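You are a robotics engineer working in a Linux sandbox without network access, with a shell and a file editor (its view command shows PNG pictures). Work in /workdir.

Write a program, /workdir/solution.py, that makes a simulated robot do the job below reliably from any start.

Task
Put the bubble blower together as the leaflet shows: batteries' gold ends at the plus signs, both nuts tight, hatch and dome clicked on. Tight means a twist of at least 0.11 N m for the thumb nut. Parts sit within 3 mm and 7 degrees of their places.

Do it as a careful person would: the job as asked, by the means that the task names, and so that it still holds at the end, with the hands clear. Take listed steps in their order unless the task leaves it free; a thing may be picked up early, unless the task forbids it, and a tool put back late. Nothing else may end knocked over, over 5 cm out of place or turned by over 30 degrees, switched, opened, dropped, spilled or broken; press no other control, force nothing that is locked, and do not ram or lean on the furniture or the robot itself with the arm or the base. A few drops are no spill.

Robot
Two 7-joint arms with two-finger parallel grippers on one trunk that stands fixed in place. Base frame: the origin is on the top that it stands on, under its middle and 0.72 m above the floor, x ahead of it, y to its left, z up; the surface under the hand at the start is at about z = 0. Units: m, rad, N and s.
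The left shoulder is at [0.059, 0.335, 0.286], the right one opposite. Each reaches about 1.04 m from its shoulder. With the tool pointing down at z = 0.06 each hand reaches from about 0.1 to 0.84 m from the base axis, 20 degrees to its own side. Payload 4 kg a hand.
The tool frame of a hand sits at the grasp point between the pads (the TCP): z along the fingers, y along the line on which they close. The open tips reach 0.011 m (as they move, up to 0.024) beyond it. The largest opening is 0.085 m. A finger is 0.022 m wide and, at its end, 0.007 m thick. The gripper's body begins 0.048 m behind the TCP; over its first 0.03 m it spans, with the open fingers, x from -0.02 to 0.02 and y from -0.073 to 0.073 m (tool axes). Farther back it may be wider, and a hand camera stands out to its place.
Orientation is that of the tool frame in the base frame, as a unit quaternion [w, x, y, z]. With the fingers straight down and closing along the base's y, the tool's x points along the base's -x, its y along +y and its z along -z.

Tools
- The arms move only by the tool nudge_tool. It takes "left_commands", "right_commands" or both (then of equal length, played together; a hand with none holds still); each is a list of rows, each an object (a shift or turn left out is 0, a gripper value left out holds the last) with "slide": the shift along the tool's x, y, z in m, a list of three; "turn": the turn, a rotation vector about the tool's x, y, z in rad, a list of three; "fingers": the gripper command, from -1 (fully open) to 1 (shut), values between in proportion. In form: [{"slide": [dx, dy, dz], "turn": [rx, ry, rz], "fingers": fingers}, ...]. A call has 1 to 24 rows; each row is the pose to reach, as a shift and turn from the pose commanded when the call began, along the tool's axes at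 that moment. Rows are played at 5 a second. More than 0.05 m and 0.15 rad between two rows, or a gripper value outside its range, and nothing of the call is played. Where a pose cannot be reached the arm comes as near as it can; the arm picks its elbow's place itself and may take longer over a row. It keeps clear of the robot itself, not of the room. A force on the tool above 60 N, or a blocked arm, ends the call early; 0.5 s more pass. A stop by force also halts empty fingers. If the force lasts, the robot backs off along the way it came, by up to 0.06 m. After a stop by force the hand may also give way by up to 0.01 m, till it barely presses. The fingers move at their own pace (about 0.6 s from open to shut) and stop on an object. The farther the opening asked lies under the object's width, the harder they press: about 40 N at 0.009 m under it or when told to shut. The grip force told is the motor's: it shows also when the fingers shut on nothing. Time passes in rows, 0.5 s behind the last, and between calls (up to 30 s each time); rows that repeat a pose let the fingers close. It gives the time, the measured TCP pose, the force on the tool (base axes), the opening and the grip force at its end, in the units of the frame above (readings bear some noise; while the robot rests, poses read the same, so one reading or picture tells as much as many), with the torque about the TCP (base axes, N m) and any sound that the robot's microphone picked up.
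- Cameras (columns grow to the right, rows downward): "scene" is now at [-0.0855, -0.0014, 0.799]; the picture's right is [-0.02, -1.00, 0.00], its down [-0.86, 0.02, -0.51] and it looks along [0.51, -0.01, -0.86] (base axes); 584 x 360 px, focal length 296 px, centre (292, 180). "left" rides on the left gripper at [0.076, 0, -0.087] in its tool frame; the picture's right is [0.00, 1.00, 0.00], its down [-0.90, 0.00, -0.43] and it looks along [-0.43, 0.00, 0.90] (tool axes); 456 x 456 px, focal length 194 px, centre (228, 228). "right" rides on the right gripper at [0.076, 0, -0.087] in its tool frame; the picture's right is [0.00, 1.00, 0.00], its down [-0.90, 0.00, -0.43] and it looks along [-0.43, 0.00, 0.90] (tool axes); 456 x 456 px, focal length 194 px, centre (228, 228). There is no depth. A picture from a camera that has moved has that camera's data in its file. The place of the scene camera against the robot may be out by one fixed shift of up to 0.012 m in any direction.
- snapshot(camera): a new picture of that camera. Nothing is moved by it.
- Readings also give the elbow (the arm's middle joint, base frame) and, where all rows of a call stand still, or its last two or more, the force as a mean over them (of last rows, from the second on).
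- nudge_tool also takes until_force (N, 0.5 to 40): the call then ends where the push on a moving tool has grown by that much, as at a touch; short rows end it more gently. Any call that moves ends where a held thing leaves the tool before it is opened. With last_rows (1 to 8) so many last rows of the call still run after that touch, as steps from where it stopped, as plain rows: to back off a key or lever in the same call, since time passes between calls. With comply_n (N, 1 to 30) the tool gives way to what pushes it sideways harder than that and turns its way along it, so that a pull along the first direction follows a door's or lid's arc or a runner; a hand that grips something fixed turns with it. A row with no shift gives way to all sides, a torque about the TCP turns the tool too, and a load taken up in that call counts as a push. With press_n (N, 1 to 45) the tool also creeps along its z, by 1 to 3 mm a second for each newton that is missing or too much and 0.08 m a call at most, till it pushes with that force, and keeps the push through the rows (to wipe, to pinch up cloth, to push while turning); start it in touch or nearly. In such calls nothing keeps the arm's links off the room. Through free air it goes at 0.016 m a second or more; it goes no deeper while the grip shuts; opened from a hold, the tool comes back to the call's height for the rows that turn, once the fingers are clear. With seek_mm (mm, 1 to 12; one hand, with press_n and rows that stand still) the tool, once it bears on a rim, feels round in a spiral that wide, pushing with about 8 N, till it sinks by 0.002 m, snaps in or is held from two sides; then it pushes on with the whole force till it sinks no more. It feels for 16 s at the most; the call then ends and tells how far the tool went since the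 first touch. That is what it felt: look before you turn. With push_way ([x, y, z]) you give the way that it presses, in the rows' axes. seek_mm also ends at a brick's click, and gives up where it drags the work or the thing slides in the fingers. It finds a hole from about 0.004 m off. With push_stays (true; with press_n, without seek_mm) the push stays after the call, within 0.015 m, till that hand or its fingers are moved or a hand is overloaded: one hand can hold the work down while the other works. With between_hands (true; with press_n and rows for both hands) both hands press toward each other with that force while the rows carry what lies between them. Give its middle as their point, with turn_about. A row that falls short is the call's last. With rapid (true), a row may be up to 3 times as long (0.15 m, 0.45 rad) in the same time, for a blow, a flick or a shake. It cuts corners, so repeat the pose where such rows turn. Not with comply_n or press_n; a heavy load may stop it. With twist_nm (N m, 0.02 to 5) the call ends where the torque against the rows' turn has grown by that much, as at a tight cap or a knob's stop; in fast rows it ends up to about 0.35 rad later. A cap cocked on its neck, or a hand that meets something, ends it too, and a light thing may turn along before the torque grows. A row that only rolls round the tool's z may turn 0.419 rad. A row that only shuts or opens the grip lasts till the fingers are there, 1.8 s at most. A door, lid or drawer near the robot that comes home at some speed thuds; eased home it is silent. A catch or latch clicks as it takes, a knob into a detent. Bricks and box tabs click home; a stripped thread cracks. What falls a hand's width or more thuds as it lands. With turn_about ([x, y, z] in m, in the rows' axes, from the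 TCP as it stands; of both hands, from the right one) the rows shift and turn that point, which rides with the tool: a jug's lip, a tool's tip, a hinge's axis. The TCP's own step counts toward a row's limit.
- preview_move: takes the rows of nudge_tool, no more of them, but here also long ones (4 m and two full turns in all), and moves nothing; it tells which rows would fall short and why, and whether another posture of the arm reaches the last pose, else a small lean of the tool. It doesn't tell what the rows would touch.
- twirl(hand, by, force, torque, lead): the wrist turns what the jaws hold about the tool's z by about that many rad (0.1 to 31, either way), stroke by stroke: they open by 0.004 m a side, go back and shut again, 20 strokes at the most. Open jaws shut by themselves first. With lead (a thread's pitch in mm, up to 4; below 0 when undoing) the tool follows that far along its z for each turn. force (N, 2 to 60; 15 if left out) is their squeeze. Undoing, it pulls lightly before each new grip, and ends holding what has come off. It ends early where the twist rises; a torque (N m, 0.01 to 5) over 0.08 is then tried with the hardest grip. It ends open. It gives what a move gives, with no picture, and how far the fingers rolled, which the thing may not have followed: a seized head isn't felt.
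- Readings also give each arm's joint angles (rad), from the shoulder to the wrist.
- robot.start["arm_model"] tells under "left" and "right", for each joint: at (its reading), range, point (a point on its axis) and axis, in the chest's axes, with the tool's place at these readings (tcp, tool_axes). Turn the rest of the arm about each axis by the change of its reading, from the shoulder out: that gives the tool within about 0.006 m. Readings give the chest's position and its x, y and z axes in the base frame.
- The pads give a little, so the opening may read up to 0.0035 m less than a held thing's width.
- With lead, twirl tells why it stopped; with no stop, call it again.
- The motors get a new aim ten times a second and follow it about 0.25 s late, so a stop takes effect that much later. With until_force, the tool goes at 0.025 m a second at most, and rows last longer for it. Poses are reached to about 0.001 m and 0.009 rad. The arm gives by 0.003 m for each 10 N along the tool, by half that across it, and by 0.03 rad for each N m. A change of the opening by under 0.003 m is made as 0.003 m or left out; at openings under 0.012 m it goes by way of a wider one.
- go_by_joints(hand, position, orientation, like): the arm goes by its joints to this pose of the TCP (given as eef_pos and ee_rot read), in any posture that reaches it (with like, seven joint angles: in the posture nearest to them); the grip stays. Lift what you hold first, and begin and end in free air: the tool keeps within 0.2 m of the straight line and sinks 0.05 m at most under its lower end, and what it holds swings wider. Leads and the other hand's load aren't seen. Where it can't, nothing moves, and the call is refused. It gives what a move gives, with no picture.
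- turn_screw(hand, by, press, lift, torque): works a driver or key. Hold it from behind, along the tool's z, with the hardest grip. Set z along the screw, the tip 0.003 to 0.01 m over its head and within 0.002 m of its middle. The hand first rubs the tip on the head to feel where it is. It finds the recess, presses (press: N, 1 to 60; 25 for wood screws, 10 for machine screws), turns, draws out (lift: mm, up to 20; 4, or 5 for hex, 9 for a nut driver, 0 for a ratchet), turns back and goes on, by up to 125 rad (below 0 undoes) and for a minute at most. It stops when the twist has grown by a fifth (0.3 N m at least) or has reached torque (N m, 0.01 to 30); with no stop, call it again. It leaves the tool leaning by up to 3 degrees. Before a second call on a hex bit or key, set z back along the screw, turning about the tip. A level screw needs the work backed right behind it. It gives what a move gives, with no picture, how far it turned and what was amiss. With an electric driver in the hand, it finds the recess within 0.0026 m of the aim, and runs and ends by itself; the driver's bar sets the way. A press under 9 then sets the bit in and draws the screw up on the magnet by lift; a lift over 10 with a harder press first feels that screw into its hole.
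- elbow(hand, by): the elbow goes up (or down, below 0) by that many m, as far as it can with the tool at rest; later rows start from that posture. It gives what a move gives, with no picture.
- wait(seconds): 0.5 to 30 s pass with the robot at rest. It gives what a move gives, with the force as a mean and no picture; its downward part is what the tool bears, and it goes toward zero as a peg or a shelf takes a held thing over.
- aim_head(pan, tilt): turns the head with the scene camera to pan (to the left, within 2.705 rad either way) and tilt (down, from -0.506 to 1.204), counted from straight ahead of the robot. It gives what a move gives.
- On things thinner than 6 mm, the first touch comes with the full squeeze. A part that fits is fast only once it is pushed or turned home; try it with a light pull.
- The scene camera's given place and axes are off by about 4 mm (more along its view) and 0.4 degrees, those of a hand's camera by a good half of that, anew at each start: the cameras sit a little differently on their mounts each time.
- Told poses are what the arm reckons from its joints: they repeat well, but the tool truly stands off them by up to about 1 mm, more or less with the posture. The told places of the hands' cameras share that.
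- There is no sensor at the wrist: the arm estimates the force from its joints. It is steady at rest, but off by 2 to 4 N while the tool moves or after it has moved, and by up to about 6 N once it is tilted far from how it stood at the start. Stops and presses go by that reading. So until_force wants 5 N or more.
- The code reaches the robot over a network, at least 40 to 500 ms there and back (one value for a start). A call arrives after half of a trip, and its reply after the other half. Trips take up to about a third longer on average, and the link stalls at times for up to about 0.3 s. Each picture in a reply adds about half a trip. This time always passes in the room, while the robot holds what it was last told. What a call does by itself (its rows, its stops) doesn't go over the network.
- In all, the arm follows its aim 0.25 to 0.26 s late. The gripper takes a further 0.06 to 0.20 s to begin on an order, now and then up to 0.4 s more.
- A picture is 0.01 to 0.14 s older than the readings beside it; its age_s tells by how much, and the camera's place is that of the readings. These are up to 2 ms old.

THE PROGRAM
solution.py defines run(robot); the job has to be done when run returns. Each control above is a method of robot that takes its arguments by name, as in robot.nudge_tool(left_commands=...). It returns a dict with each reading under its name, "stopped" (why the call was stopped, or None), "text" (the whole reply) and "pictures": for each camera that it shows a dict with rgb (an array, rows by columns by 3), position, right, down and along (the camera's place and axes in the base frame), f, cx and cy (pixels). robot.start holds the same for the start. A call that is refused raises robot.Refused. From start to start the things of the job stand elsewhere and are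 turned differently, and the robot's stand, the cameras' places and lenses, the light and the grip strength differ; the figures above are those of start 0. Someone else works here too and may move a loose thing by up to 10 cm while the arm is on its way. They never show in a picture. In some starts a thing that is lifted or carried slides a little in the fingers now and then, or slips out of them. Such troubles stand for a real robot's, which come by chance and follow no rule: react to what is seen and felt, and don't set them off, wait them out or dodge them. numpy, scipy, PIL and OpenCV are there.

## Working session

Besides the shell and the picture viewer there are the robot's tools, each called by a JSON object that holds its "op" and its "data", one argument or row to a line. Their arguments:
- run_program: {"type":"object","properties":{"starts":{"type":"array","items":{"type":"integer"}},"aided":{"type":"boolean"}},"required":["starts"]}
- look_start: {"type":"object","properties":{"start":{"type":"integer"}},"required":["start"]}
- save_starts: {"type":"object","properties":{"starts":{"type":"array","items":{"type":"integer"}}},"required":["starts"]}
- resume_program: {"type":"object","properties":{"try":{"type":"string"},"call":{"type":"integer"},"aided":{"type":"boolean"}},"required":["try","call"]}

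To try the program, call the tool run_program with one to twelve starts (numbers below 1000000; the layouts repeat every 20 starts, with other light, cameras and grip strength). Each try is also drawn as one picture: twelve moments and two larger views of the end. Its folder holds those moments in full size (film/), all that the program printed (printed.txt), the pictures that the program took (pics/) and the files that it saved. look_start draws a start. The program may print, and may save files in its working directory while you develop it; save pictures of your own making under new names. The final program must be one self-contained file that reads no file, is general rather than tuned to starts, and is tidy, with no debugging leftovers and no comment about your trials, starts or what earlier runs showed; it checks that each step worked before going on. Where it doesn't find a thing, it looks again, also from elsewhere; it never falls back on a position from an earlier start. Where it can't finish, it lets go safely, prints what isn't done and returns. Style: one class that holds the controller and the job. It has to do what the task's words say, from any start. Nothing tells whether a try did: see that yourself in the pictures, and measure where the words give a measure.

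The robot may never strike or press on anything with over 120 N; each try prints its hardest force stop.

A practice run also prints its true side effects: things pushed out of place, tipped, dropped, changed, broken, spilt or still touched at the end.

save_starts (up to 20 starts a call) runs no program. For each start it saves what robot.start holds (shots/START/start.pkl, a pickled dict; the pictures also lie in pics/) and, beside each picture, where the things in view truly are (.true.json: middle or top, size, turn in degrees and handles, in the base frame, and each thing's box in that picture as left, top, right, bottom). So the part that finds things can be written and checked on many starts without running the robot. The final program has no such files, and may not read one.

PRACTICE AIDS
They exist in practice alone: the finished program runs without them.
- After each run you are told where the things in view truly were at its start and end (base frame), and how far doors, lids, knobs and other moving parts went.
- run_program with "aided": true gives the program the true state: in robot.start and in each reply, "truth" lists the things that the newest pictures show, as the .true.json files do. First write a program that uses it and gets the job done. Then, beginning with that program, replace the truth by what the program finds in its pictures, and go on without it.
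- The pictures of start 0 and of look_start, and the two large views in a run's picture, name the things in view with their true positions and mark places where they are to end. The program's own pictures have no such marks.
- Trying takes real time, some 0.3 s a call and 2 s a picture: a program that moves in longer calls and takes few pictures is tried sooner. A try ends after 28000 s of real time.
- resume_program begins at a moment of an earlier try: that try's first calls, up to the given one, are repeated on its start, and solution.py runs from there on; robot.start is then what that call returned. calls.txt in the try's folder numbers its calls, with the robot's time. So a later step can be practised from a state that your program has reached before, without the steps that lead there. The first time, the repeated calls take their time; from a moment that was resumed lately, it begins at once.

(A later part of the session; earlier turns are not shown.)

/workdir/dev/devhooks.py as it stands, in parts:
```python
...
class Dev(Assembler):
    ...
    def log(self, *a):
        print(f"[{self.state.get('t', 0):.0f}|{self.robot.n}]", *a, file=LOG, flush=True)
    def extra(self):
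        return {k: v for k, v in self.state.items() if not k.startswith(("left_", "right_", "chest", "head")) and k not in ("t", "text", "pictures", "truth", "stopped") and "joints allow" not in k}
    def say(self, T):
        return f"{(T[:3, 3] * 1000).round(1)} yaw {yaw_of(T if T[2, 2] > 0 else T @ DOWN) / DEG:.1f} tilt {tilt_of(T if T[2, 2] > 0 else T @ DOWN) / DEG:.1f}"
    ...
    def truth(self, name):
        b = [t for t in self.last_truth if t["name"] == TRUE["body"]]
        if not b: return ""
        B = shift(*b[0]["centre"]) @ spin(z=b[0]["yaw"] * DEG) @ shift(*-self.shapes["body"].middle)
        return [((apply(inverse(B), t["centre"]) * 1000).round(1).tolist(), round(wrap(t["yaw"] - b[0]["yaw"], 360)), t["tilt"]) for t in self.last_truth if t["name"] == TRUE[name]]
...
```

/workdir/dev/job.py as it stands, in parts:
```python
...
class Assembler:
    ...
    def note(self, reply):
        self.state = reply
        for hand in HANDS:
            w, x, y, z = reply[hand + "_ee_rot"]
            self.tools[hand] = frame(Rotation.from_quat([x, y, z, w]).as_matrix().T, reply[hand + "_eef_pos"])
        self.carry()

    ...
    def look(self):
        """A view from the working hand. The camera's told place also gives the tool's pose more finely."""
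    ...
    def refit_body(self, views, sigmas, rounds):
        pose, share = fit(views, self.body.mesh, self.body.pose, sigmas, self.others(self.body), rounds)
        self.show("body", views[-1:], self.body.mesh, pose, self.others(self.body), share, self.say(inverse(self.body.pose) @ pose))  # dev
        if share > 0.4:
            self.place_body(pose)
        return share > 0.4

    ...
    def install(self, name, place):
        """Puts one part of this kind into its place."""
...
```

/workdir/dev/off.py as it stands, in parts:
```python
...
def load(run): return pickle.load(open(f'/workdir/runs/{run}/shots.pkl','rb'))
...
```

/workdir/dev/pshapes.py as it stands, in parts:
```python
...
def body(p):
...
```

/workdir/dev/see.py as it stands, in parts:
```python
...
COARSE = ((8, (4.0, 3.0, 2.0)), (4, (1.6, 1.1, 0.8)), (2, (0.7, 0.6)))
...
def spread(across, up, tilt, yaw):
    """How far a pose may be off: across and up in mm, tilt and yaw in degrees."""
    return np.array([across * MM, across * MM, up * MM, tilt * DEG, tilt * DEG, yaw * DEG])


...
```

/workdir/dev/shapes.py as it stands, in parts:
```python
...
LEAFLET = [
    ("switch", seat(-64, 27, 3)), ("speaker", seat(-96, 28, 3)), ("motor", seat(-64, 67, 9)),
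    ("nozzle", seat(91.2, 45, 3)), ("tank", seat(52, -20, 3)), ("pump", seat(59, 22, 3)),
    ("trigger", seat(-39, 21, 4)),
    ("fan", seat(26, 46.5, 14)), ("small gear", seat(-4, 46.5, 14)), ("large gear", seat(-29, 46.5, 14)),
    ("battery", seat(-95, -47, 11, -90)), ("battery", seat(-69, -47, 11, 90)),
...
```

```bash
cd /workdir && sed -n 1,280p dev/job.py
```

```text
# ---------------------------------------------------------------- the job

MAT_TOP = 0.006
PITCH = 1 * MM
MAT = np.array([[0.09, -0.19], [0.95, 0.135]])
BENCH = np.array([[0.03, -0.22], [1.0, 0.36]])
SWEEPS = [[(0.82, 0.10, 15, 30), (0.82, -0.08, 15, 35), (0.54, -0.13, 90, 0), (0.54, 0.02, 90, 0), (0.54, 0.18, 90, 0),
           (0.24, 0.20, 90, 0), (0.24, 0.04, 90, 0), (0.24, -0.12, 90, 0)]]


def upright(yaw, tilt=0.0):
    """The tool pointing down with its camera looking along yaw, and leaning that way by tilt."""
    return spin(z=yaw) @ spin(y=-tilt) @ DOWN


def raised(pose, by):
    return shift(z=by) @ pose


def middle_of(thing):
    return apply(thing.pose, thing.mesh.middle)


class Assembler:
    """Finds the parts of the bubble blower and puts them together as the leaflet shows."""

    def __init__(self, robot):
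        self.robot = robot
        chest = frame(robot.start["chest axes"], robot.start["chest position"])
        self.arms = {hand: read_arm(robot.start["arm_model"][hand], chest) for hand in HANDS}
        self.shapes = catalogue()
        self.things, self.body, self.load, self.hand = [], None, None, None
        self.tools, self.mounts, self.eyes = {}, {}, {hand: [] for hand in HANDS}
        self.note(robot.start)
        for hand in HANDS:
            self.eyes[hand].append(step_of(inverse(self.tools[hand]) @ told_pose(robot.start["pictures"][hand])))

    # ------------------------------------------------------------ moving

    def note(self, reply):
        self.state = reply
        for hand in HANDS:
            w, x, y, z = reply[hand + "_ee_rot"]
            self.tools[hand] = frame(Rotation.from_quat([x, y, z, w]).as_matrix().T, reply[hand + "_eef_pos"])
        self.carry()

    def carry(self):
        if self.load:
            self.load.thing.pose = self.tool @ self.load.pose

    @property
    def tool(self):
        return self.tools[self.hand]

    @property
    def width(self):
        return self.state[self.hand + "_width"]

    def joints(self, hand):
        return np.array(self.state[hand + "_joint angles"])

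    def play(self, poses, width=None, **options):
        """Plays poses of the working hand as rows. Tells whether all of them ran."""
        fingers = {} if width is None else {"fingers": float(np.clip(1 - 2 * width / WIDEST, -1, 1))}
        for batch in np.array_split(poses, math.ceil(len(poses) / 24)):
            steps = [step_of(inverse(self.tool) @ pose).tolist() for pose in batch]
            rows = [{"slide": step[:3], "turn": step[3:], **fingers} for step in steps]
            self.note(self.robot.nudge_tool(**{self.hand + "_commands": rows}, **options))
            if self.state["stopped"]:
                self.log("stopped", self.state["stopped"])  # dev
                return False
        return True

    def glide(self, target, step=0.02, **options):
        return self.play(line(self.tool, target, step), **options)

    def set_fingers(self, width):
        self.play([self.tool], width)

    def obstacles(self, hand, without=None):
        """Points on the things, and on widened hulls of the trunk, the arms' feet, the other arm and the leaflet."""
        skipped = (without, self.load and self.load.thing)
        clouds = [apply(thing.pose, thing.mesh.cloud) for thing in self.things
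                  if not any(thing is other for other in skipped)]
        clouds += [tube(np.zeros(3), np.array([0, 0, 0.08]), 0.06), tube(np.zeros(3), np.array([0, 0, 0.8]), 0.045)]
        for name, arm in self.arms.items():
            tool, points, _ = forward(arm, self.joints(name))
            chain = [points[0] * [1, 1, 0], points[1]]
            if name != hand:
                chain += [points[3], points[5], tool[:3, 3]] if name != self.hand else [points[1] + [0, 0, 0.4]]
            clouds += [tube(a, b, 0.07) for a, b in zip(chain, chain[1:])]
        along, up = np.meshgrid(np.arange(0.3, 0.77, 0.015), np.arange(0, 0.29, 0.015))
        return np.vstack(clouds + [np.column_stack([along.ravel(), -0.205 - 0.5 * up.ravel(), up.ravel()])])

    def room_at(self, tool, width, points):
        """The clearance of the working hand and of what it holds."""
        room = clearance(tool, width, points)
        if self.load:
            local = apply(inverse(tool @ self.load.pose), points)
            room = min(room, box_distance(self.load.thing.mesh.box[None], local))
        return room

    def foot_at(self, tool, width):
        """The height of the lowest point of the working hand or of what it holds."""
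        foot = lowest(tool, width)
        return min(foot, apply(tool @ self.load.pose, self.load.thing.mesh.corners)[:, 2].min()) if self.load else foot

    def runs(self, poses):
        """Whether the working arm can follow these poses from where it stands."""
        arm, joints = self.arms[self.hand], self.joints(self.hand)
        needed = min(0.03, slack(arm, joints) - 0.02)
        for pose in poses:
            joints, reached = follow(arm, joints, pose)
            if not reached or slack(arm, joints) < needed:
                return False
        return True

    def route(self, target, width):
        """Legs up, across and down that keep the hand and its load clear of everything, or None."""
        points, start = self.obstacles(self.hand), self.tool
        widths = {round(self.width, 3), round(width, 3)}
        step = 0.03 if self.load else 0.048
        long_way = -1 if swing_and_roll(start, target)[1] > 0 else 1
        centre = np.array([0.4, 0.4 * self.arms[self.hand].points[0, 1]])
        for detour, level in itertools.product((False, True), (0.044, 0.052, 0.062, 0.075, 0.1, 0.15)):
            first, last = [raised(pose, max(0, level - self.foot_at(pose, width))) for pose in (start, target)]
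            ends = [first.copy(), last.copy()]
            for pose in ends if detour else []:
                pose[:3, 3] = *centre, max(first[2, 3], last[2, 3])
            for laps in (0, long_way):
                across = line(*ends, step, laps)
                if detour:
                    across = line(first, ends[0], step) + across + line(ends[1], last, step)
                probes = [pose for a, b in zip([first] + across, across) for pose in line(a, b, 0.016)]
                legs = [line(start, first, 0.02) if first[2, 3] > start[2, 3] + 2 * MM else [], across,
                        line(last, target, 0.02) if last[2, 3] > target[2, 3] + 2 * MM else []]
                if self.runs(sum(legs, [])) and all(self.room_at(pose, opening, points) > 7 * MM
                                                    for pose in probes for opening in widths):
                    return legs
        return None

    def straighten(self):
        """Brings a drifted elbow back up. An empty arm that has swung over goes by its joints, high above the table."""
        hand = self.hand
        self.note(self.robot.elbow(hand=hand, by=0.3))
        if abs(self.joints(hand)[2]) > 1.4 and not self.load and self.glide(raised(self.tool, 0.36 - self.tool[2, 3]), 0.045):
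            self.log("untwist", self.joints(hand).round(2))  # dev
            self.note(self.robot.go_by_joints(hand=hand, position=self.state[hand + "_eef_pos"],
                                              orientation=self.state[hand + "_ee_rot"],
                                              like=posture(self.arms[hand], self.tool)[0].tolist()))

    def travel(self, target, width=None):
        """Takes the working hand to a pose, setting its fingers on the way. Tells whether it got there."""
        joints = self.joints(self.hand)
        legs = self.route(target, self.width if width is None else width)
        if not legs or abs(joints[2]) > 0.6 and abs(joints[1]) > 0.2:
            self.log("elbow", joints.round(2), bool(legs))  # dev
            self.straighten()
            legs = self.route(target, self.width if width is None else width)
        if not legs:
            self.log("no route", target[:3, 3].round(3))  # dev
            return False
        up, across, down = legs
        if up and not self.play(up):
            return False
        if self.load and len(across) > 2:
            across = line(self.tool, across[0], 0.016) + across[1:-1] + line(across[-2], across[-1], 0.016)
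        if self.play(across + (across[-1:] + down if down else []), width):
            miss = step_of(inverse(self.tool) @ target)
            return np.linalg.norm(miss[:3]) < 5 * MM and np.linalg.norm(miss[3:]) < 2 * DEG
        return False

    def park(self):
        side = np.sign(self.arms[self.hand].points[0, 1])
        for yaw in (40, 80, 120):
            if self.travel(shift(0.48, 0.55 * side, 0.36) @ upright(side * yaw * DEG), WIDEST):
                return
        raise RuntimeError(f"the {self.hand} hand cannot get out of the way")

    def use(self, hand):
        """Makes this the working hand, with the other one out of the way."""
        if hand != self.hand:
            self.hand = HANDS[1 - HANDS.index(hand)]
            self.park()
            self.hand = hand

    # ------------------------------------------------------------ looking

    def eye(self, hand):
        """The told pose of a hand's camera in its tool's frame."""
        return stepped(np.mean(self.eyes[hand], 0))

    def look(self):
        """A view from the working hand. The camera's told place also gives the tool's pose more finely."""
        reply = self.robot.snapshot(camera=self.hand)
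        view = make_view(reply["pictures"][self.hand], self.mounts.get(self.hand, np.eye(4)))
        if self.hand not in self.mounts:
            self.eyes[self.hand].append(step_of(inverse(self.tool) @ view.told))
        view.tool = self.tools[self.hand] = view.told @ inverse(self.eye(self.hand))
        view.screens = [(gripper_mesh(self.width), view.tool)]
        self.carry()
        self.seen(view, reply)  # dev
        return view

    def viewpoint(self, point, distance, yaw, tilt):
        """The tool's pose that puts a point in the free upper part of the picture."""
        pose, eye = upright(yaw, tilt), self.eye(self.hand)
        return shift(*(point - apply(pose @ eye, distance * unit(np.array([0, -0.35, 1]))))) @ pose

    def others(self, thing):
        """The things that may hide a thing or stand behind it."""
        reach = np.linalg.norm(thing.mesh.box[1] - thing.mesh.middle) + 0.03
        return [(other.mesh, other.pose) for other in self.things if other is not thing and np.linalg.norm(
            (middle_of(other) - middle_of(thing))[:2]) < reach + np.linalg.norm(other.mesh.box[1] - other.mesh.middle)]

    def place_body(self, pose):
        moved = pose @ inverse(self.body.pose)
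        for thing in self.things:
            if thing.fitted:
                thing.pose = pose if thing is self.body else moved @ thing.pose

    def calibrate(self):
        """Looks at the body from several sides to find how the working hand's camera sits on its mount."""
        body, views = self.body, []
        arm, point = self.arms[self.hand], middle_of(self.body)
        outward = math.atan2(*(point - arm.points[0])[1::-1])
        side = np.sign(arm.points[0, 1])
        for turn, tilt in ((35, 20), (110, 0), (200, -12)):
            target = self.viewpoint(point, 0.2, outward + side * turn * DEG, tilt * DEG)
            target = shift(*(0.05 * target[:3, 0] * [-1, -1, 0])) @ target
            for _ in range(6):
                if posture(arm, target)[1] < 0.1:
                    target = shift(*(0.025 * unit((arm.points[0] - point) * [1, 1, 0]))) @ target
            if self.travel(target, WIDEST):
                views.append(self.look())
        pose, mount, share = fit_mount(views, body.mesh, raised(body.pose, MAT_TOP - body.pose[2, 3]),
                                       spread(4, 0.3, 0.1, 2), self.others(body))
        self.log("mount", self.hand, len(views), self.say(mount), round(share, 2))  # dev
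        self.show("cal", views, body.mesh, pose, self.others(body))  # dev
        if len(views) < 2 or share < 0.4:
            return False
        self.mounts[self.hand] = mount
        self.place_body(pose)
        return True

    def survey(self):
        views = []
        for x, y, yaw, tilt in SWEEPS[0]:
            if self.travel(self.viewpoint(np.array([x, y, 0.0]), 0.26, yaw * DEG, tilt * DEG), WIDEST):
                views.append(self.look())
        self.discover(views)

    # ------------------------------------------------------------ choosing grips

    def holds(self, mesh, tilt):
        """Poses of the tool in a part's frame that grip it, leaning about the line on which the fingers close."""
        for way in mesh.grips:
            for yaw, height in itertools.product(way.yaws, way.heights):
                corner = -np.sign(tilt) * min(1, abs(tilt) / 0.5) * 7 * MM
                pose = upright(yaw, tilt) @ shift(x=corner, z=4 * MM - tip_of(way.width))
                pose = shift(way.x, way.y, height - lowest(pose, way.width)) @ pose
                yield Bag(pose=pose, width=way.width, cost=abs(tilt) / (12 * DEG) + 0.15 * (height - way.heights[0]) / MM)

    def strain(self, hand, tool, width, points, needed):
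        """How awkward a pose of the hand is, and its last joint's angle. None if it is out of reach or touches."""
        joints, free = posture(self.arms[hand], tool)
        if free < 0.08 or posture(self.arms[hand], raised(tool, 0.07))[1] < 0.04:
            return None
        room = clearance(tool, width, points)
        return Bag(cost=0.12 / free + 4 / (1 + room / MM), roll=joints[6]) if room >= needed else None

    def picks(self, thing, pose, hand, tilt):
        """The grips by which a hand can take the thing where it has this pose."""
        points = self.obstacles(hand, thing)
        for hold in self.holds(thing.mesh, tilt):
            for gap, extra in ((14 * MM, 0), (6 * MM, 1.5)):
                strain = self.strain(hand, pose @ hold.pose, hold.width + gap, points, 1.5 * MM)
                if strain:
```

```bash
cd /workdir && sed -n 281,530p dev/job.py; cat dev/devhooks.py dev/mk.py dev/off.py dev/ov.py dev/lg.sh
```

```text
                    cost = hold.cost + strain.cost + extra + 0.2 * abs(strain.roll - self.joints(hand)[6])
                    yield Bag(hand=hand, hold=hold.pose, width=hold.width, gap=gap, roll=strain.roll,
                              cost=cost + (2.0 if hand != self.hand else 0.0))
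                    break

    def direct(self, thing, pose, place, hand, tilt):
        """The cheapest way to take the thing from a pose straight into its place, or None."""
        best, mesh = None, thing.mesh
        points = self.obstacles(hand, thing)
        ends = {}
        for pick in sorted(self.picks(thing, pose, hand, tilt), key=lambda pick: pick.cost):
            for turn in range(mesh.seats):
                if best and pick.cost + 0.3 > best.cost:
                    return best
                goal = place @ spin(z=2 * math.pi * turn / mesh.seats)
                tool = raised(self.body.pose @ goal @ pick.hold, mesh.path[-1, 2])
                key = (tool[:3] / [0.01, 0.01, 0.01, MM]).round().astype(int).tobytes(), pick.width
                if key not in ends:
                    ends[key] = self.strain(hand, tool, pick.width + 4 * MM, points, 0.6 * MM)
                if ends[key]:
                    facing = tool[:3, 0] @ unit(middle_of(self.body) - tool[:3, 3])
                    cost = pick.cost + ends[key].cost + 0.3 * abs(ends[key].roll - pick.roll) + 0.3 * (1 - facing)
                    if not best or cost < best.cost:
                        best = Bag(**{**vars(pick), "cost": cost, "goal": goal})
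        return best

    def plan(self, thing, place):
        """A grip for the thing: one that goes straight to its place if there is one, else one to bring it nearer."""
        hands = sorted(HANDS, key=lambda hand: hand != self.hand)
        tilts = [0] + [sign * tilt * DEG for tilt in (12, 24, 36) for sign in (1, -1)]
        for tilt in tilts if thing.mesh.name in ("battery", "cover") else tilts[:1]:
            ways = [way for way in (self.direct(thing, thing.pose, place, hand, tilt) for hand in hands) if way]
            if ways:
                return min(ways, key=lambda way: way.cost)
        picks = [pick for hand in hands for tilt in tilts for pick in self.picks(thing, thing.pose, hand, tilt)]
        return Bag(**vars(min(picks, key=lambda pick: pick.cost)), goal=None) if picks else None

    def free_spot(self, thing, place):
        """A pose on the mat at which the held thing can be put down and taken again with the tool upright."""
        points = self.obstacles(self.hand)
        taken = cKDTree(points[points[:, 2] < 0.07, :2])
        mesh, here = thing.mesh, middle_of(thing)
        spots = [np.array([x, y]) for x in np.arange(0.22, 0.72, 0.02) for y in np.arange(-0.14, 0.1, 0.02)]
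        spots.sort(key=lambda spot: np.linalg.norm(spot - here[:2]) + 1.2 * np.linalg.norm(spot - middle_of(self.body)[:2]))
        margin = 0.012 if mesh.name == "cover" else 0.035
        for spot, turn in itertools.product(spots, (0, 30, -30, 60, -60, 90, -90, 135, -135, 180)):
            pose = shift(*spot, MAT_TOP) @ spin(z=yaw_of(thing.pose) + turn * DEG) @ shift(*-mesh.middle[:2])
            flat = apply(pose, mesh.cloud)[:, :2]
            if (flat < MAT[0]).any() or (flat > MAT[1]).any() or taken.query(flat)[0].min() < margin:
                continue
            if self.strain(self.hand, pose @ inverse(self.load.pose), self.width + 14 * MM, points, 4 * MM) and any(
                    self.direct(thing, pose, place, hand, 0) for hand in HANDS):
                return pose
        return None

    # ------------------------------------------------------------ taking and placing

    def take(self, thing, way):
        """Looks closely at the thing and grips it. Tells whether the hand holds it."""
        mesh, opening = thing.mesh, way.width + way.gap
        grasp = thing.pose @ way.hold
        back = -unit(grasp[:3, 0] * [1, 1, 0])
        for aside in (0.06, 0.03, 0.0):
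            target = shift(*(aside * back + [0, 0, 0.05])) @ grasp
            if posture(self.arms[self.hand], target)[1] > 0.05 and self.travel(target, opening):
                break
        else:
            return False
        views = [self.look()]
        guess = thing.pose
        pose, share = fit(views, mesh, guess, spread(3, 1, 0.7, 5), self.others(thing), COARSE)
        self.show("look", views, mesh, pose, self.others(thing), share)  # dev
        if share < 0.45:
            thing.lost = True
            return False
        thing.pose = pose
        grasp = pose @ way.hold
        above = raised(grasp, apply(pose, mesh.corners)[:, 2].max() + 8 * MM - lowest(grasp, opening))
        if not self.glide(above, 0.03) or not self.glide(grasp, 0.005, until_force=12):
            self.glide(above)
            return False
        views.append(self.look())
        pose, share = fit(views, mesh, pose, spread(1, 0.7, 0.5, 2), self.others(thing))
        self.show("near", views[1:], mesh, pose, self.others(thing), share)  # dev
        thing.pose = pose
        self.set_fingers(0.0)
        view = self.look()
        held = inverse(view.tool) @ pose
        centre = apply(held, [mesh.grips[0].x, mesh.grips[0].y, 0])
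        guess = view.tool @ shift(y=-centre[1]) @ held
        pose, share = fit([view], mesh, guess, spread(0.8, 0.1, 0.3, 2), self.others(thing))
        self.show("held", [view], mesh, pose, self.others(thing), share)  # dev
        self.log("width", self.width, way.width, self.state[self.hand + "_grasp_force"], "in hand", self.say(inverse(view.tool) @ pose @ way.hold))  # dev
        if not -4 * MM < self.width - way.width < 1.5 * MM or share < 0.35:
            self.set_fingers(opening)
            self.glide(above)
            return False
        thing.pose = pose
        self.load = Bag(thing=thing, pose=inverse(view.tool) @ pose, width=self.width, opening=way.width + 4 * MM)
        return True

    def check_load(self, view):
        """Measures the held part anew. Tells whether it still sits in the fingers as it was taken."""
        thing = self.load.thing
        if abs(self.width - self.load.width) > 2.5 * MM:
            return False
        pose, share = fit([view], thing.mesh, thing.pose, spread(0.8, 0.1, 0.5, 2), self.others(thing))
        moved = apart(view, thing.mesh, pose, thing.pose)
        self.show("load", [view], thing.mesh, pose, self.others(thing), share, round(moved, 2))  # dev
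        if share < 0.35 or moved > 1.2:
            return False
        self.load.pose = inverse(view.tool) @ pose
        self.carry()
        return True

    def let_go(self, opening, rise):
        self.load = None
        self.set_fingers(opening)
        self.glide(raised(self.tool, rise), 0.012)

    def put_down(self, place):
        """Stands the held part on a free spot of the mat."""
        thing = self.load.thing
        spot = self.free_spot(thing, place)
        self.log("spot", spot is not None and self.say(spot))  # dev
        if spot is None or not self.travel(raised(spot, 10 * MM) @ inverse(self.load.pose)):
            raise RuntimeError(f"found no way to put the {thing.mesh.name} down")
        self.glide(raised(spot, -1 * MM) @ inverse(self.load.pose), 0.002, until_force=6)
        thing.pose = raised(thing.pose, MAT_TOP - thing.pose[2, 3])
        self.let_go(self.load.opening + 10 * MM, 0.04)

    def refit_body(self, views, sigmas, rounds):
        pose, share = fit(views, self.body.mesh, self.body.pose, sigmas, self.others(self.body), rounds)
        self.show("body", views[-1:], self.body.mesh, pose, self.others(self.body), share, self.say(inverse(self.body.pose) @ pose))  # dev
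        if share > 0.4:
            self.place_body(pose)
        return share > 0.4

    def overlook(self, goal):
        """A pose from which the body shows beside the held part."""
        thing, body = self.load.thing, self.body
        tool = raised(body.pose @ goal, max(0.056 - goal[2, 3], 0.024)) @ inverse(self.load.pose)
        back = -unit(tool[:3, 0] * [1, 1, 0])
        aside = np.cross(back, [0, 0, 1])
        options = [0.03 * back, 0 * back] if thing.mesh.name != "cover" else [
            far * back + side * aside + [0, 0, 0.03] for far in (0.14, 0.1, 0) for side in (0, 0.12, -0.12)]
        return [shift(*option) @ tool for option in options if posture(self.arms[self.hand], shift(*option) @ tool)[1] > 0.05]

    def insert(self, goal):
        """Brings the held part over its place and lowers it in. Tells whether it got to the bottom."""
        thing = self.load.thing
        mesh = thing.mesh
        if not any(self.travel(target) for target in self.overlook(goal)):
            return False
        views = [self.look()]
        if not self.check_load(views[0]) or not self.refit_body(views, spread(3, 1, 0.2, 1.5), COARSE):
            return False

        def tool_at(point, offset=(0, 0)):
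            return self.body.pose @ shift(*offset) @ goal @ shift(*point) @ inverse(self.load.pose)

        hover = mesh.path[0] + [0, 0, 2.5 * MM]
        over = raised(tool_at(hover), self.tool[2, 3] - tool_at(hover)[2, 3])
        self.play(line(self.tool, over, 0.03) + [over] + line(over, tool_at(hover), 0.012))
        for offset in np.array([(0, 0), (0, 0), (0.6, 0), (-0.6, 0), (0, 0.6), (0, -0.6)]) * MM:
            views.append(self.look())
            if not self.check_load(views[-1]):
                return False
            self.refit_body(views, spread(1, 0.5, 0.15, 0.5), FINE)
            poses = [tool_at(point, offset) for point in mesh.path]
            self.play(poses[:1] * 2 + sum((line(a, b, 0.005) for a, b in zip(poses, poses[1:])), []), until_force=7)
            force = self.state[self.hand + "_contact_force"]  # dev
            view = self.look()
            gap = self.tool[2, 3] - poses[-1][2, 3]
            self.log("insert", offset, self.say(inverse(self.body.pose @ goal) @ thing.pose), force, "tool", ((inverse(poses[-1]) @ self.tool)[:3, 3] * 1000).round(2))  # dev
            self.check_load(view)  # dev
            if mesh.name == "nut":
                return self.tighten(goal)
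            if mesh.name in ("dome", "hatch"):
                return self.click(goal)
            if gap < 3 * MM:
                return True
            self.glide(tool_at(hover), 0.005)
            views = []
        return False

    def tighten(self, goal):
        self.load.thing.pose = self.body.pose @ goal
        for by in (31, 12, 3):
            self.note(self.robot.twirl(hand=self.hand, by=by, force=15, torque=0.15, lead=1.0))
            self.log("twirl", self.extra(), self.state["stopped"], self.say(self.tool), self.state[self.hand + "_contact_force"], self.state[self.hand + "_moment"])  # dev
            self.log(self.state["text"][:300], "...", self.state["text"][-300:])  # dev
            view = self.look()
            self.refit_body([view], spread(3, 0.5, 0.15, 3), COARSE)
            self.log(self.truth("nut"), [t for t in self.last_truth if "nut" in t["name"] or "body" in t["name"]])  # dev
        return True

    def click(self, goal):
        self.glide(raised(self.tool, -14 * MM), 0.001, until_force=25)
        self.log(self.state["text"][:200], "...", self.state["text"][-200:])  # dev
        self.log("click", self.extra(), self.state["stopped"], self.say(self.tool), self.state[self.hand + "_contact_force"])  # dev
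        return True

    def install(self, name, place):
        """Puts one part of this kind into its place."""
        for _ in range(6):
            loose = [thing for thing in self.things if thing.mesh.name == name and not thing.fitted and not thing.lost]
            if not loose:
                self.things = [thing for thing in self.things if not thing.lost]
                self.survey()
                continue
            thing = min(loose, key=lambda thing: np.linalg.norm(middle_of(thing) - middle_of(self.body)))
            way = self.plan(thing, place)
            self.log("==", name, way and (way.hand, round(way.cost, 1), way.goal is not None, self.say(thing.pose @ way.hold)))  # dev
            if not way:
                break
            self.use(way.hand)
            if way.hand not in self.mounts and not self.calibrate():
                raise RuntimeError("the body does not show clearly")
            if not self.take(thing, way):
                continue
            if way.goal is None or not self.insert(way.goal):
                if self.width < self.load.width - 5 * MM:
                    self.load, thing.lost = None, True
                else:
                    self.put_down(place)
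                continue
            self.let_go(self.load.opening, 0.045)
            view = self.look()
            self.refit_body([view], spread(1.5, 0.5, 0.15, 1), FINE)
            thing.pose, share = fit([view], thing.mesh, self.body.pose @ way.goal, spread(0.7, 1.5, 1.5, 3), self.others(thing))
            self.show("seated", [view], thing.mesh, thing.pose, self.others(thing), share, self.say(inverse(self.body.pose @ way.goal) @ thing.pose), self.truth(name))  # dev
            thing.fitted = True
            return
        raise RuntimeError(f"the {name} is not in its place")

    def work(self):
        self.use("left")
        self.look()
        self.survey()
        if not self.calibrate():
            raise RuntimeError("the body does not show clearly")
        self.assemble(0)

    def assemble(self, first):
        for name, place in LEAFLET[first:]:
            self.install(name, place)
        self.park()


import pickle, time, traceback, os
TRUE = {"body": "bubble blower body", "cover": "bubble blower cover", "switch": "toy switch", "speaker": "toy speaker", "motor": "toy motor", "nozzle": "bubble nozzle", "tank": "soap tank", "pump": "soap pump", "trigger": "toy trigger", "fan": "fan wheel", "small gear": "small gear", "large gear": "large gear", "battery": "battery", "nut": "thumb nut", "dome": "gold dome", "hatch": "battery hatch"}
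np.set_printoptions(suppress=True, linewidth=200, legacy="1.25")
LOG = open("log.txt", "w")

class Dev(Assembler):
    shots, fits, last_truth = [], [], []
    def log(self, *a):
        print(f"[{self.state.get('t', 0):.0f}|{self.robot.n}]", *a, file=LOG, flush=True)
    def extra(self):
        return {k: v for k, v in self.state.items() if not k.startswith(("left_", "right_", "chest", "head")) and k not in ("t", "text", "pictures", "truth", "stopped") and "joints allow" not in k}
    def say(self, T):
        return f"{(T[:3, 3] * 1000).round(1)} yaw {yaw_of(T if T[2, 2] > 0 else T @ DOWN) / DEG:.1f} tilt {tilt_of(T if T[2, 2] > 0 else T @ DOWN) / DEG:.1f}"
    def seen(self, view, reply):
        view.n = len(self.shots)
        self.last_truth = reply.get("truth") or []
        self.shots.append(dict(picture=reply["pictures"][self.hand], hand=self.hand, tool=view.tool, width=self.width, truth=reply.get("truth"), call=self.robot.n, mount=self.mounts.get(self.hand)))
    def truth(self, name):
        b = [t for t in self.last_truth if t["name"] == TRUE["body"]]
        if not b: return ""
        B = shift(*b[0]["centre"]) @ spin(z=b[0]["yaw"] * DEG) @ shift(*-self.shapes["body"].middle)
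        return [((apply(inverse(B), t["centre"]) * 1000).round(1).tolist(), round(wrap(t["yaw"] - b[0]["yaw"], 360)), t["tilt"]) for t in self.last_truth if t["name"] == TRUE[name]]
    def show(self, label, views, mesh, pose, others, *extra):
        self.log("  ", label, mesh.name, f"#{views[-1].n if views else None}", self.say(pose), *[round(e, 2) if isinstance(e, float) else e for e in extra])
        self.fits.append(dict(label=label, views=[v.n for v in views], name=mesh.name, pose=pose, others=[(getattr(m, 'name', None), p) for m, p in others], extra=extra))
    if TRUTH:
      def discover(self, views):
        for v in views:
            for t in self.shots[v.n]["truth"] or []:
                name = [k for k, n in TRUE.items() if n == t["name"]]
                if not name: continue
                mesh = self.shapes[name[0]]
                pose = shift(*t["centre"][:2], t["foot_top_z"][0]) @ spin(z=t["yaw"] * DEG) @ shift(*-mesh.middle[:2])
                if not any(o.mesh is mesh and (mesh.name not in ("nut", "battery") or np.linalg.norm(middle_of(o) - t["centre"]) < 0.02) for o in self.things):
                    self.things.append(Bag(mesh=mesh, pose=pose, fitted=name[0] == "body", lost=False))
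                    if name[0] == "body": self.body = self.things[-1]
    def snap(self):
        keep = {k: v for k, v in vars(self).items() if k not in ("robot", "shapes", "things", "body", "load", "state", "checkpoints", "shots", "fits")}
        return pickle.dumps(dict(things=[(t.mesh.name, {k: v for k, v in vars(t).items() if k != 'mesh'}) for t in self.things], vars=keep, state={k: v for k, v in self.state.items() if k != "pictures"}))
    def restore(self, robot, blob):
        c = pickle.loads(blob)
        self.robot, self.shapes, self.load, self.state = robot, catalogue(), None, c["state"]
        vars(self).update(c["vars"])
        self.things = [Bag(mesh=self.shapes[n], **v) for n, v in c["things"]]
        self.body = [t for t in self.things if t.mesh.name == "body"][0]
        for t in self.things: t.pose = frame(t.pose[:3, :3].T, t.pose[:3, 3])
    def install(self, name, place):
        self.step = [k for k, (n, p) in enumerate(LEAFLET) if p is place][0]
        if self.step >= STOP: raise SystemExit
        self.checkpoints[self.robot.n] = self.snap()
        self.log("CHECKPOINT", self.step, name)
        super().install(name, place)

class Counter:
    def __init__(self, robot, n=0): self.r, self.n, self.start, self.Refused = robot, n, robot.start, robot.Refused
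    def __getattr__(self, k):
        def call(**kw):
            r = getattr(self.r, k)(**kw); self.n += 1
            for key in r:
                if "sound" in key or "heard" in key: print(f"[{r.get('t', 0):.0f}|{self.n}] SOUND", k, key, r[key], file=LOG, flush=True)
            return r
        return call

def run(robot):
    t0, c0 = time.time(), time.process_time()
    try:
        if RESUME:
            job = Dev.__new__(Dev); job.checkpoints = {}
            job.restore(Counter(robot, RESUME[1]), RESUME[2])
            if EXPERIMENT: experiment(job)
            else: job.assemble(job.step)
        else:
            job = Dev(Counter(robot)); job.checkpoints = {}
            job.work()
        end = "done"
    except SystemExit:
        end = "halted"
    except Exception as e:
        traceback.print_exc(file=LOG); end = repr(e)
    LOG.flush()
    pickle.dump(dict(shots=job.shots, fits=job.fits, checkpoints=job.checkpoints), open("shots.pkl", "wb"))
    print(end, "wall", round(time.time() - t0), "cpu", round(time.process_time() - c0))
"""mk.py dev [truth] [resume=RUN:CALL] [stop=N] [exp=FILE]   |   mk.py final"""
import sys, pickle, re, os
os.chdir('/workdir')
mods=[m for m in ('geo','shapes','see','find','arm','job') if os.path.exists(f'dev/{m}.py')]
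src=''.join(open(f'dev/{m}.py').read() for m in mods)
opt=dict(a.partition('=')[::2] for a in sys.argv[2:])
if sys.argv[1]=='final':
    src=''.join(l for l in src.splitlines(True) if not l.rstrip().endswith('# dev'))
    src=open('dev/head.py').read()+src+open('dev/tail.py').read()
else:
    res=None
    if 'resume' in opt:
        run,call=opt['resume'].split(':'); res=(run,int(call),pickle.load(open(f'runs/{run}/shots.pkl','rb'))['checkpoints'][int(call)])
    src+=f"\nTRUTH={'truth' in opt}\nRESUME={res!r}\nSTOP={opt.get('stop',99)}\nEXPERIMENT={'exp' in opt}\n"+open('dev/devhooks.py').read()
    if 'exp' in opt: src+=open(opt['exp']).read()
compile(src,'solution.py','exec')
open('solution.py','w').write(src); print(len(src.splitlines()),'lines')
"""offline access to checkpoints"""
import sys, pickle, os, numpy as np, time
os.chdir('/tmp')
mods=[m for m in ('geo','shapes','see','find','arm','job') if os.path.exists(f'/workdir/dev/{m}.py')]
TRUTH=False;RESUME=None;STOP=99;EXPERIMENT=False
for m in mods+['devhooks']: exec(compile(open(f'/workdir/dev/{m}.py').read(),f'/workdir/dev/{m}.py','exec'))
LOG=sys.stdout
sys.path.insert(0,'/workdir/dev')
from util import bright, crop, sheet
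SH=catalogue()
def load(run): return pickle.load(open(f'/workdir/runs/{run}/shots.pkl','rb'))
def job_at(run,call):
    j=Dev.__new__(Dev); j.restore(Bag(n=call),load(run)['checkpoints'][call]); return j
def view_of(s):
    v=make_view(s['picture'], s['mount'] if s['mount'] is not None else np.eye(4)); v.tool=s['tool']; v.screens=[(gripper_mesh(s['width']),s['tool'])]; return v
def tile(v, mesh, pose, others=(), label='', size=380, r=None, at=None, gain=1.4):
    c=project(v, apply(pose,mesh.corners)); mid=(c.min(0)+c.max(0))/2 if at is None else project(v,apply(pose,np.array(at)*MM))
    r=r or min(228,max(30,(c.max(0)-c.min(0)).max()*0.7))
    im=crop(bright(np.clip(v.rgb,0,255),gain),mid,r,size).copy()
    m=edge_marks(v,mesh,pose,others); _,px,_=place_marks(v,m,pose)
    for p in (px-mid)*size/(2*r)+size/2: cv2.circle(im,(int(round(p[0]*4)),int(round(p[1]*4))),4,(255,0,255),-1,cv2.LINE_AA,2)
    cv2.putText(im,label,(3,14),0,0.45,(255,0,0),1); return im
def getfit(D,n,lab):
    f=[f for f in D['fits'] if f['views'] and f['views'][-1]==n and f['label']==lab][0]
    return view_of(D['shots'][n]), SH[f['name']], f['pose'], [(SH[a],p) for a,p in f['others'] if a]
"""Overlay viewer: python dev/ov.py RUN idx,idx,... (fit indices by view number)"""
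import sys, pickle, numpy as np, cv2
sys.path.insert(0,'/workdir/dev')
from util import *
src=''.join(open(f'/workdir/dev/{n}.py').read() for n in ('geo','shapes','see','arm'))
exec(src)
SH=catalogue()
def load(run):
    return pickle.load(open(f'/workdir/runs/{run}/shots.pkl','rb'))
def view_of(s):
    v=make_view(s['picture'], s['mount'] if s['mount'] is not None else np.eye(4)); v.tool=s['tool']; v.screens=[(gripper_mesh(s['width']),s['tool'])]; return v
def tile(v, mesh, pose, others, label, size=380, r=None, draw=True):
    c=project(v, apply(pose,mesh.corners)); mid=(c.min(0)+c.max(0))/2
    r=r or max(40,(c.max(0)-c.min(0)).max()*0.75); r=min(r,228)
    im=crop(bright(np.clip(v.rgb,0,255),1.4),mid,r,size).copy()
    if draw:
        m=edge_marks(v,mesh,pose,others); _,px,_=place_marks(v,m,pose)
        for p in (px-mid)*size/(2*r)+size/2: cv2.circle(im,(int(round(p[0]*4)),int(round(p[1]*4))),3,(255,255,0),-1,cv2.LINE_AA,2)
    cv2.putText(im,label,(3,14),0,0.45,(255,0,0),1); return im
if __name__=='__main__':
    D=load(sys.argv[1]); ims=[]
    for tok in sys.argv[2].split(','):
        n,_,lab=tok.partition(':'); n=int(n); v=view_of(D['shots'][n])
        fs=[f for f in D['fits'] if f['views'] and f['views'][-1]==n and (f['label']==lab)]
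        if fs:
            f=fs[0]; ims.append(tile(v,SH[f['name']],f['pose'],[(SH[a],p) for a,p in f['others'] if a],f"{n} {f['label']} {f['name']}"))
        else:
            im=cv2.resize(bright(np.clip(v.rgb,0,255),1.4),(380,380),interpolation=cv2.INTER_AREA).copy(); cv2.putText(im,str(n),(3,14),0,0.45,(255,0,0),1); ims.append(im)
    sheet(ims,min(4,len(ims)),'ov')
#!/bin/bash
# lg.sh RUN [pattern]
grep -E "${2:-.}" /workdir/runs/$1/log.txt | sed 's/; the commanded pose.*//; s/stopped stopped in/STOP/; s/the force on the tool changed by as much as was asked/force/; s/np.float64//g; s/  */ /g' | cut -c1-${3:-190}
```

```bash
cd /workdir && cat runs/019_start20/log.txt | cut -c1-900 | head -60; ls runs
```

```text
[450|299] CHECKPOINT 15 dome
[450|299] == dome ('right', 4.1, True, '[ 590.  -161.    32.6] yaw -90.0 tilt 0.0')
[450|299] elbow [-2.47 -0.94 -2.23  1.42 -1.06  1.46 -0.68] True
[454|301] untwist [-2.66 -0.63 -2.51  0.96 -0.73  1.82 -1.15]
[470|304] elbow [-0.06  0.43  0.71  1.23 -0.28  1.58  2.47] True
[478|307]    look dome #0 [ 590.  -161.8    6.6] yaw 0.0 tilt 0.0 0.6
[481|310]    near dome #1 [ 590.1 -161.6    5.7] yaw -0.0 tilt 0.0 0.64
[483|312]    held dome #2 [ 590.1 -161.4    5.7] yaw -0.1 tilt 0.0 0.64
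[483|312] width 0.0329 0.032 34.5 in hand [ 1.2 -0.1  1.9] yaw 0.1 tilt 0.1
[488|315]    load dome #3 [537.1  54.8  76.1] yaw 3.5 tilt 0.2 0.68 0.42
[488|315]    body body #3 [576.   86.2   5.7] yaw 63.5 tilt 0.1 0.8 [-1.6  0.5 -0.3] yaw 0.0 tilt 0.0
[489|317]    load dome #4 [533.8  83.9  66.1] yaw 3.5 tilt 0.1 0.65 0.11
[489|317]    body body #4 [575.9  86.2   5.6] yaw 63.5 tilt 0.1 0.75 [-0.   0.  -0.1] yaw -0.0 tilt 0.0
[492|319] insert [0. 0.] [0.2 0.6 3.3] yaw 0.0 tilt 0.3 [-0.9, 0.9, 2.1] tool [ 0.56  0.33 -3.3 ]
[492|319]    load dome #5 [533.5  85.   55.6] yaw 3.5 tilt 0.4 0.68 1.0
[495|320] SOUND nudge_tool heard snap
[495|320] t: 495.4
left_eef_pos: [0.4795, 0.5496, 0.3606]
left_ee_rot: [0.0, -0.343, 0.939, 0.003]
left_contact_force: [-0.4, 0.4, -1.4]
left_moment: [0.15, -0.19, -0.04]
left_width: 0.0853
left_grasp_force: 0. ... n about the tool's z of: [4.538, -2.443]
chest position: [-0.0001, 0.0, 0.2857]
chest axes: [[1.0, 0.0, 0.0004], [0.0, 1.0, 0.0001], [-0.0004, -0.0001, 1.0]]
head pan, tilt: [0.106, 1.026]
heard: snap
[495|320] click {'heard': 'snap'} None [533.8  84.1  82.3] yaw -86.3 tilt 0.4 [-5.1, -3.0, 21.0]
[499|323]    body body #6 [575.9  86.2   5.6] yaw 63.5 tilt 0.1 0.73 [-0. -0.  0.] yaw 0.0 tilt 0.0
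[499|323]    seated dome #6 [533.6  84.1  53.4] yaw 3.6 tilt 0.2 0.67 [0.2 0.5 1.1] yaw 0.1 tilt 0.1 [([-21.0, 37.0, 58.0], 155, 0)]
[499|323] CHECKPOINT 16 hatch
[515|330] elbow [ 1.01  0.84  1.05  1.4  -0.74  1.32 -1.5 ] True
[520|333] elbow [ 0.78  0.86  0.21  0.98 -0.16  1.32 -2.17] False
[522|334] no route [0.54  0.227 0.171]
[529|340] == hatch ('right', 2.7, True, '[172. -63.  39.] yaw -122.0 tilt 0.0')
[534|342]    look hatch #14 [171.5 -65.1   6.2] yaw -32.1 tilt 0.2 0.83
[537|345]    near hatch #15 [171.4 -65.    6.6] yaw -32.1 tilt 0.2 0.79
[539|347]    held hatch #16 [171.7 -65.2   6.7] yaw -32.1 tilt 0.2 0.76
[539|347] width 0.0121 0.0116 35.0 in hand [ 0.9 -0.4 -0.2] yaw 0.4 tilt 0.6
[544|350]    load hatch #17 [555.    2.   60.4] yaw -115.6 tilt 0.2 0.74 0.79
[544|350]    body body #17 [575.7  86.3   5.8] yaw 63.4 tilt 0.1 0.8 [-0.   0.3  0.2] yaw -0.1 tilt 0.0
[546|352]    load hatch #18 [580.9  -8.6  45.5] yaw -116.7 tilt 0.3 0.74 0.18
[546|352]    body body #18 [575.6  86.3   5.8] yaw 63.5 tilt 0.1 0.77 [-0.   0.1 -0.1] yaw 0.1 tilt 0.0
[548|353] stopped stopped in row 4 (right hand): the force on the tool changed by as much as was asked; the commanded pose now lies on the row's line, as far along as the tool got
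[548|354] insert [0. 0.] [-0.5  0.3  5.5] yaw -0.1 tilt 0.2 [0.4, 0.8, -1.5] tool [ 0.47 -0.55 -5.5 ]
[548|354]    load hatch #19 [581.3  -7.8  41.7] yaw -116.4 tilt 0.2 0.75 0.37
[552|355] SOUND nudge_tool heard snap
[552|355] t: 552.2
left_eef_pos: [0.4796, 0.5496, 0.3605]
left_ee_rot: [0.0, -0.343, 0.939, 0.003]
left_contact_force: [-0.6, 0.4, -0.5]
left_moment: [0.12, -0.16, -0.03]
left_width: 0.0853
left_grasp_force: 0. ... w a turn about the tool's z of: [2.443, -4.712]
chest position: [-0.0001, 0.0, 0.2857]
chest axes: [[1.0, 0.0, 0.0003], [0.0, 1.0, 0.0], [-0.0003, 0.0, 1.0]]
head pan, tilt: [0.106, 1.026]
heard: snap
[552|355] click {'heard': 'snap'} None [580.1  -5.4  70. ] yaw 153.0 tilt 0.1 [-5.6, 0.5, 14.0]
[556|358]    body body #20 [575.5  86.3   5.7] yaw 63.6 tilt 0.1 0.78 [-0.1  0.1 -0.1] yaw 0.1 tilt 0.0
002_start0
003_start1
004_start0
005_start0
006_start16
007_start0
008_start0
008_start1
008_start2
009_start20
009_start21
009_start25
009_start28
010_start21
011_start20
011_start21
011_start28
012_start28
013_start28
014_start20
015_start20
016_start20
017_start20
018_start20
019_start20
```

View /workdir/start0/pics/000_scene.png

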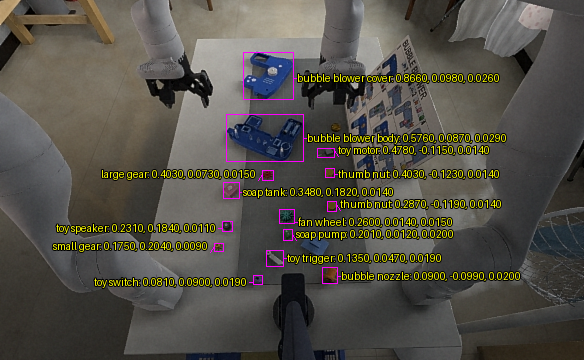

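```bash
cd /workdir && grep -n -A3 -E "twirl|CHECKPOINT" runs/018_start20/log.txt | cut -c1-420 | head -70; python dev/ov.py 019_start20 21,22
```

```text
1:[450|299] CHECKPOINT 13 nut
2-[450|299] == nut ('left', 1.5, True, '[ 403. -123.   34.] yaw 151.0 tilt 0.0')
3-[454|301]    look nut #0 [ 403.2 -122.9    6. ] yaw -28.7 tilt 0.1 0.84
4-[457|304]    near nut #1 [ 403.1 -122.9    5.4] yaw -28.7 tilt 0.1 0.84
--
14:[529|314] twirl {'fingers rolled': 15.882, 'strokes': 6} None [471.9  26.   75. ] yaw -5.7 tilt 0.7 [-1.3, 0.3, 0.3] [0.21, -0.25, -0.08]
15-[529|314] t: 529.3
16-left_eef_pos: [0.4719, 0.026, 0.075]
17-left_ee_rot: [-0.002, 0.05, 0.999, 0.006]
--
34:[588|316] twirl {'fingers rolled': 12.008, 'strokes': 5} None [472.2  26.6  73.9] yaw 26.6 tilt 0.2 [0.3, -0.2, 0.5] [0.23, 0.08, -0.07]
35-[588|316] t: 587.6
36-left_eef_pos: [0.4722, 0.0266, 0.0739]
37-left_ee_rot: [0.0, -0.23, 0.973, 0.002]
--
54:[612|318] twirl {'fingers rolled': 3.002, 'strokes': 3} None [472.   26.6  74.2] yaw 34.6 tilt 0.5 [0.1, 0.9, 1.1] [-0.01, -0.08, -0.1]
55-[612|318] t: 611.8
56-left_eef_pos: [0.472, 0.0266, 0.0742]
57-left_ee_rot: [0.004, -0.297, 0.955, 0.0]
--
76:[615|322] CHECKPOINT 15 dome
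77-[615|322] == dome ('right', 4.1, True, '[ 590.  -161.    32.6] yaw -90.0 tilt 0.0')
78-[615|322] elbow [-2.05 -0.82 -2.25  1.53 -0.68  1.12  2.48] False
79-[618|323] no route [0.48 0.55 0.36]
```

View /workdir/pics/ov.png

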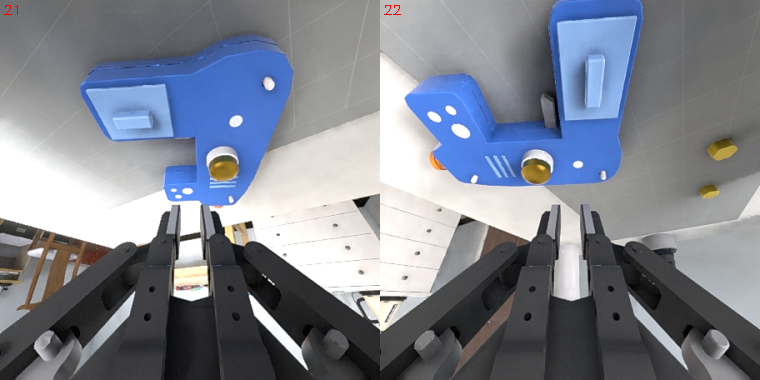

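```bash
cd /workdir && sed -n 14,33p runs/018_start20/log.txt | cut -c1-700; cat > /tmp/e2.py <<'EOF'

def experiment(job):
    def tighten(goal):
        self = job
        self.load.thing.pose = self.body.pose @ goal
        for k in range(7):
            self.note(self.robot.twirl(hand=self.hand, by=31, force=15, torque=0.16, lead=1.0))
            self.log("twirl", self.extra(), self.state["stopped"], self.say(self.tool), self.state[self.hand + "_contact_force"], self.state[self.hand + "_moment"], self.width)
            text = self.state["text"]
            self.log("TEXT", text[text.find("head pan"):], "|||", text[:text.find("left_eef_pos")])
            rolled = self.state["fingers rolled"]
            view = self.look()
            self.refit_body([view], spread(3, 0.5, 0.15, 3), COARSE)
            self.log(self.truth("nut"), [t for t in self.last_truth if "nut" in t["name"] or "body" in t["name"]])
            if rolled < 8 and k > 2: break
        return True
    job.tighten = tighten
    job.install(*LEAFLET[13])
EOF
python dev/mk.py dev truth resume=015_start20:299 exp=/tmp/e2.py
```

```text
[529|314] twirl {'fingers rolled': 15.882, 'strokes': 6} None [471.9  26.   75. ] yaw -5.7 tilt 0.7 [-1.3, 0.3, 0.3] [0.21, -0.25, -0.08]
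[529|314] t: 529.3
left_eef_pos: [0.4719, 0.026, 0.075]
left_ee_rot: [-0.002, 0.05, 0.999, 0.006]
left_contact_force: [-1.3, 0.3, 0.3]
left_mean force: [-1.31, 0.21, 0.28]
left_moment: [0.21, -0.25, -0.08]
left_width: 0.0409
left_grasp_force: 0.1
left_joint angles: [-2.199, -0.81, -2.55, 1.56, -0.51, 0.942, 3 ... 853
right_grasp_force: 0.0
right_joint angles: [-0.059, 0.431, 0.714, 1.227, -0.279, 1.583, 2.468]
right_elbow: [0.2389, -0.3479, 0.666]
chest position: [0.0, 0.0, 0.2857]
chest axes: [[1.0, 0.0, 0.0], [0.0, 1.0, 0.0], [0.0, 0.0, 1.0]]
head pan, tilt: [0.106, 1.026]
fingers rolled: 15.882
strokes: 6
[529|315]    body body #6 [575.8  87.9   5.9] yaw 63.3 tilt 0.1 0.76 [-0.1  1.1 -0.1] yaw -0.2 tilt 0.0
[529|315] [([-101.7, 65.4, 48.0], 111, 0), ([-314.9, 164.4, 8.0], -111, 0)] [{'name': 'bubble blower body', 'centre': [0.576, 0.086, 0.029], 'size': [0.242, 0.174, 0.046], 'yaw': 63.0, 'tilt': 0, 'foot_top_z': [0.006, 0.052]}, {'name': 'thumb nut', 'centre': [0.472, 0.026, 0.054], 'size': [0.027, 0.027, 0.015], 'yaw': 174.0, 'tilt': 0, 'foot_top_z': [0.046, 0.061]}, {'name': 'thumb nut', 'centre': [0.287, -0.119, 0.014], 'size': [0.027, 0.027, 0.015], 'yaw': -48.0, 'tilt': 0, 'foot_top_z': [0.006, 0.021]}]
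1309 lines
```

{"op": "resume_program", "data": {
  "try": "015_start20",
  "call": 299,
  "aided": true
}}

```text
start 20: the program ran to its end; ended at 450 s after 0 calls; force stops 0; side effects: none; picture: runs/020_start20/film.png
truly, at the start (base frame, m): bubble blower body middle [0.576, 0.087, 0.029], turned 63.0 degrees; toy motor middle [0.478, -0.115, 0.014], turned 110.0 degrees; soap pump middle [0.201, 0.012, 0.02], turned -149.0 degrees; toy speaker middle [0.231, 0.184, 0.011], turned 149.0 degrees; soap tank middle [0.348, 0.182, 0.014], turned -130.0 degrees; toy trigger middle [0.135, 0.047, 0.019], turned -38.0 degrees; large gear middle [0.403, 0.073, 0.015], turned 32.0 degrees; small gear middle [0.175, 0.204, 0.009], turned 33.0 degrees; bubble blower cover middle [0.866, 0.098, 0.026], turned 153.0 degrees; fan wheel middle [0.26, 0.014, 0.015], turned 17.0 degrees; bubble nozzle middle [0.09, -0.099, 0.02], turned -24.0 degrees; battery middle [0.84, -0.086, 0.013], turned 180.0 degrees; toy switch middle [0.081, 0.09, 0.019], turned 156.0 degrees; battery middle [0.755, -0.086, 0.013], turned 180.0 degrees; thumb nut middle [0.403, -0.123, 0.014], turned -29.0 degrees; thumb nut middle [0.287, -0.119, 0.014], turned -48.0 degrees
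truly, at the end (base frame, m): bubble blower body middle [0.576, 0.086, 0.029], turned 63.0 degrees; toy trigger middle [0.558, 0.052, 0.023], turned 63.0 degrees; bubble blower cover middle [0.571, 0.077, 0.042], turned 63.0 degrees; battery middle [0.587, 0.004, 0.025], turned 154.0 degrees; battery middle [0.576, -0.019, 0.025], turned -26.0 degrees; thumb nut middle [0.403, -0.123, 0.014], turned -29.0 degrees; thumb nut middle [0.287, -0.119, 0.014], turned -48.0 degrees; battery hatch middle [0.172, -0.063, 0.016], turned -32.0 degrees; gold dome middle [0.59, -0.161, 0.014], turned -145.0 degrees; work board middle [0.52, -0.03, 0.004], turned 180.0 degrees; bubble blower leaflet middle [0.52, -0.305, 0.133], turned 180.0 degrees
AttributeError("Can't get local object 'experiment.<locals>.tighten'") wall 0 cpu 0
```

```bash
cd /workdir && sed -i 's/job.tighten = tighten/Dev.tighten = lambda self, goal: tighten(goal)/' /tmp/e2.py && python dev/mk.py dev truth resume=015_start20:299 exp=/tmp/e2.py
```

```text
1309 lines
```

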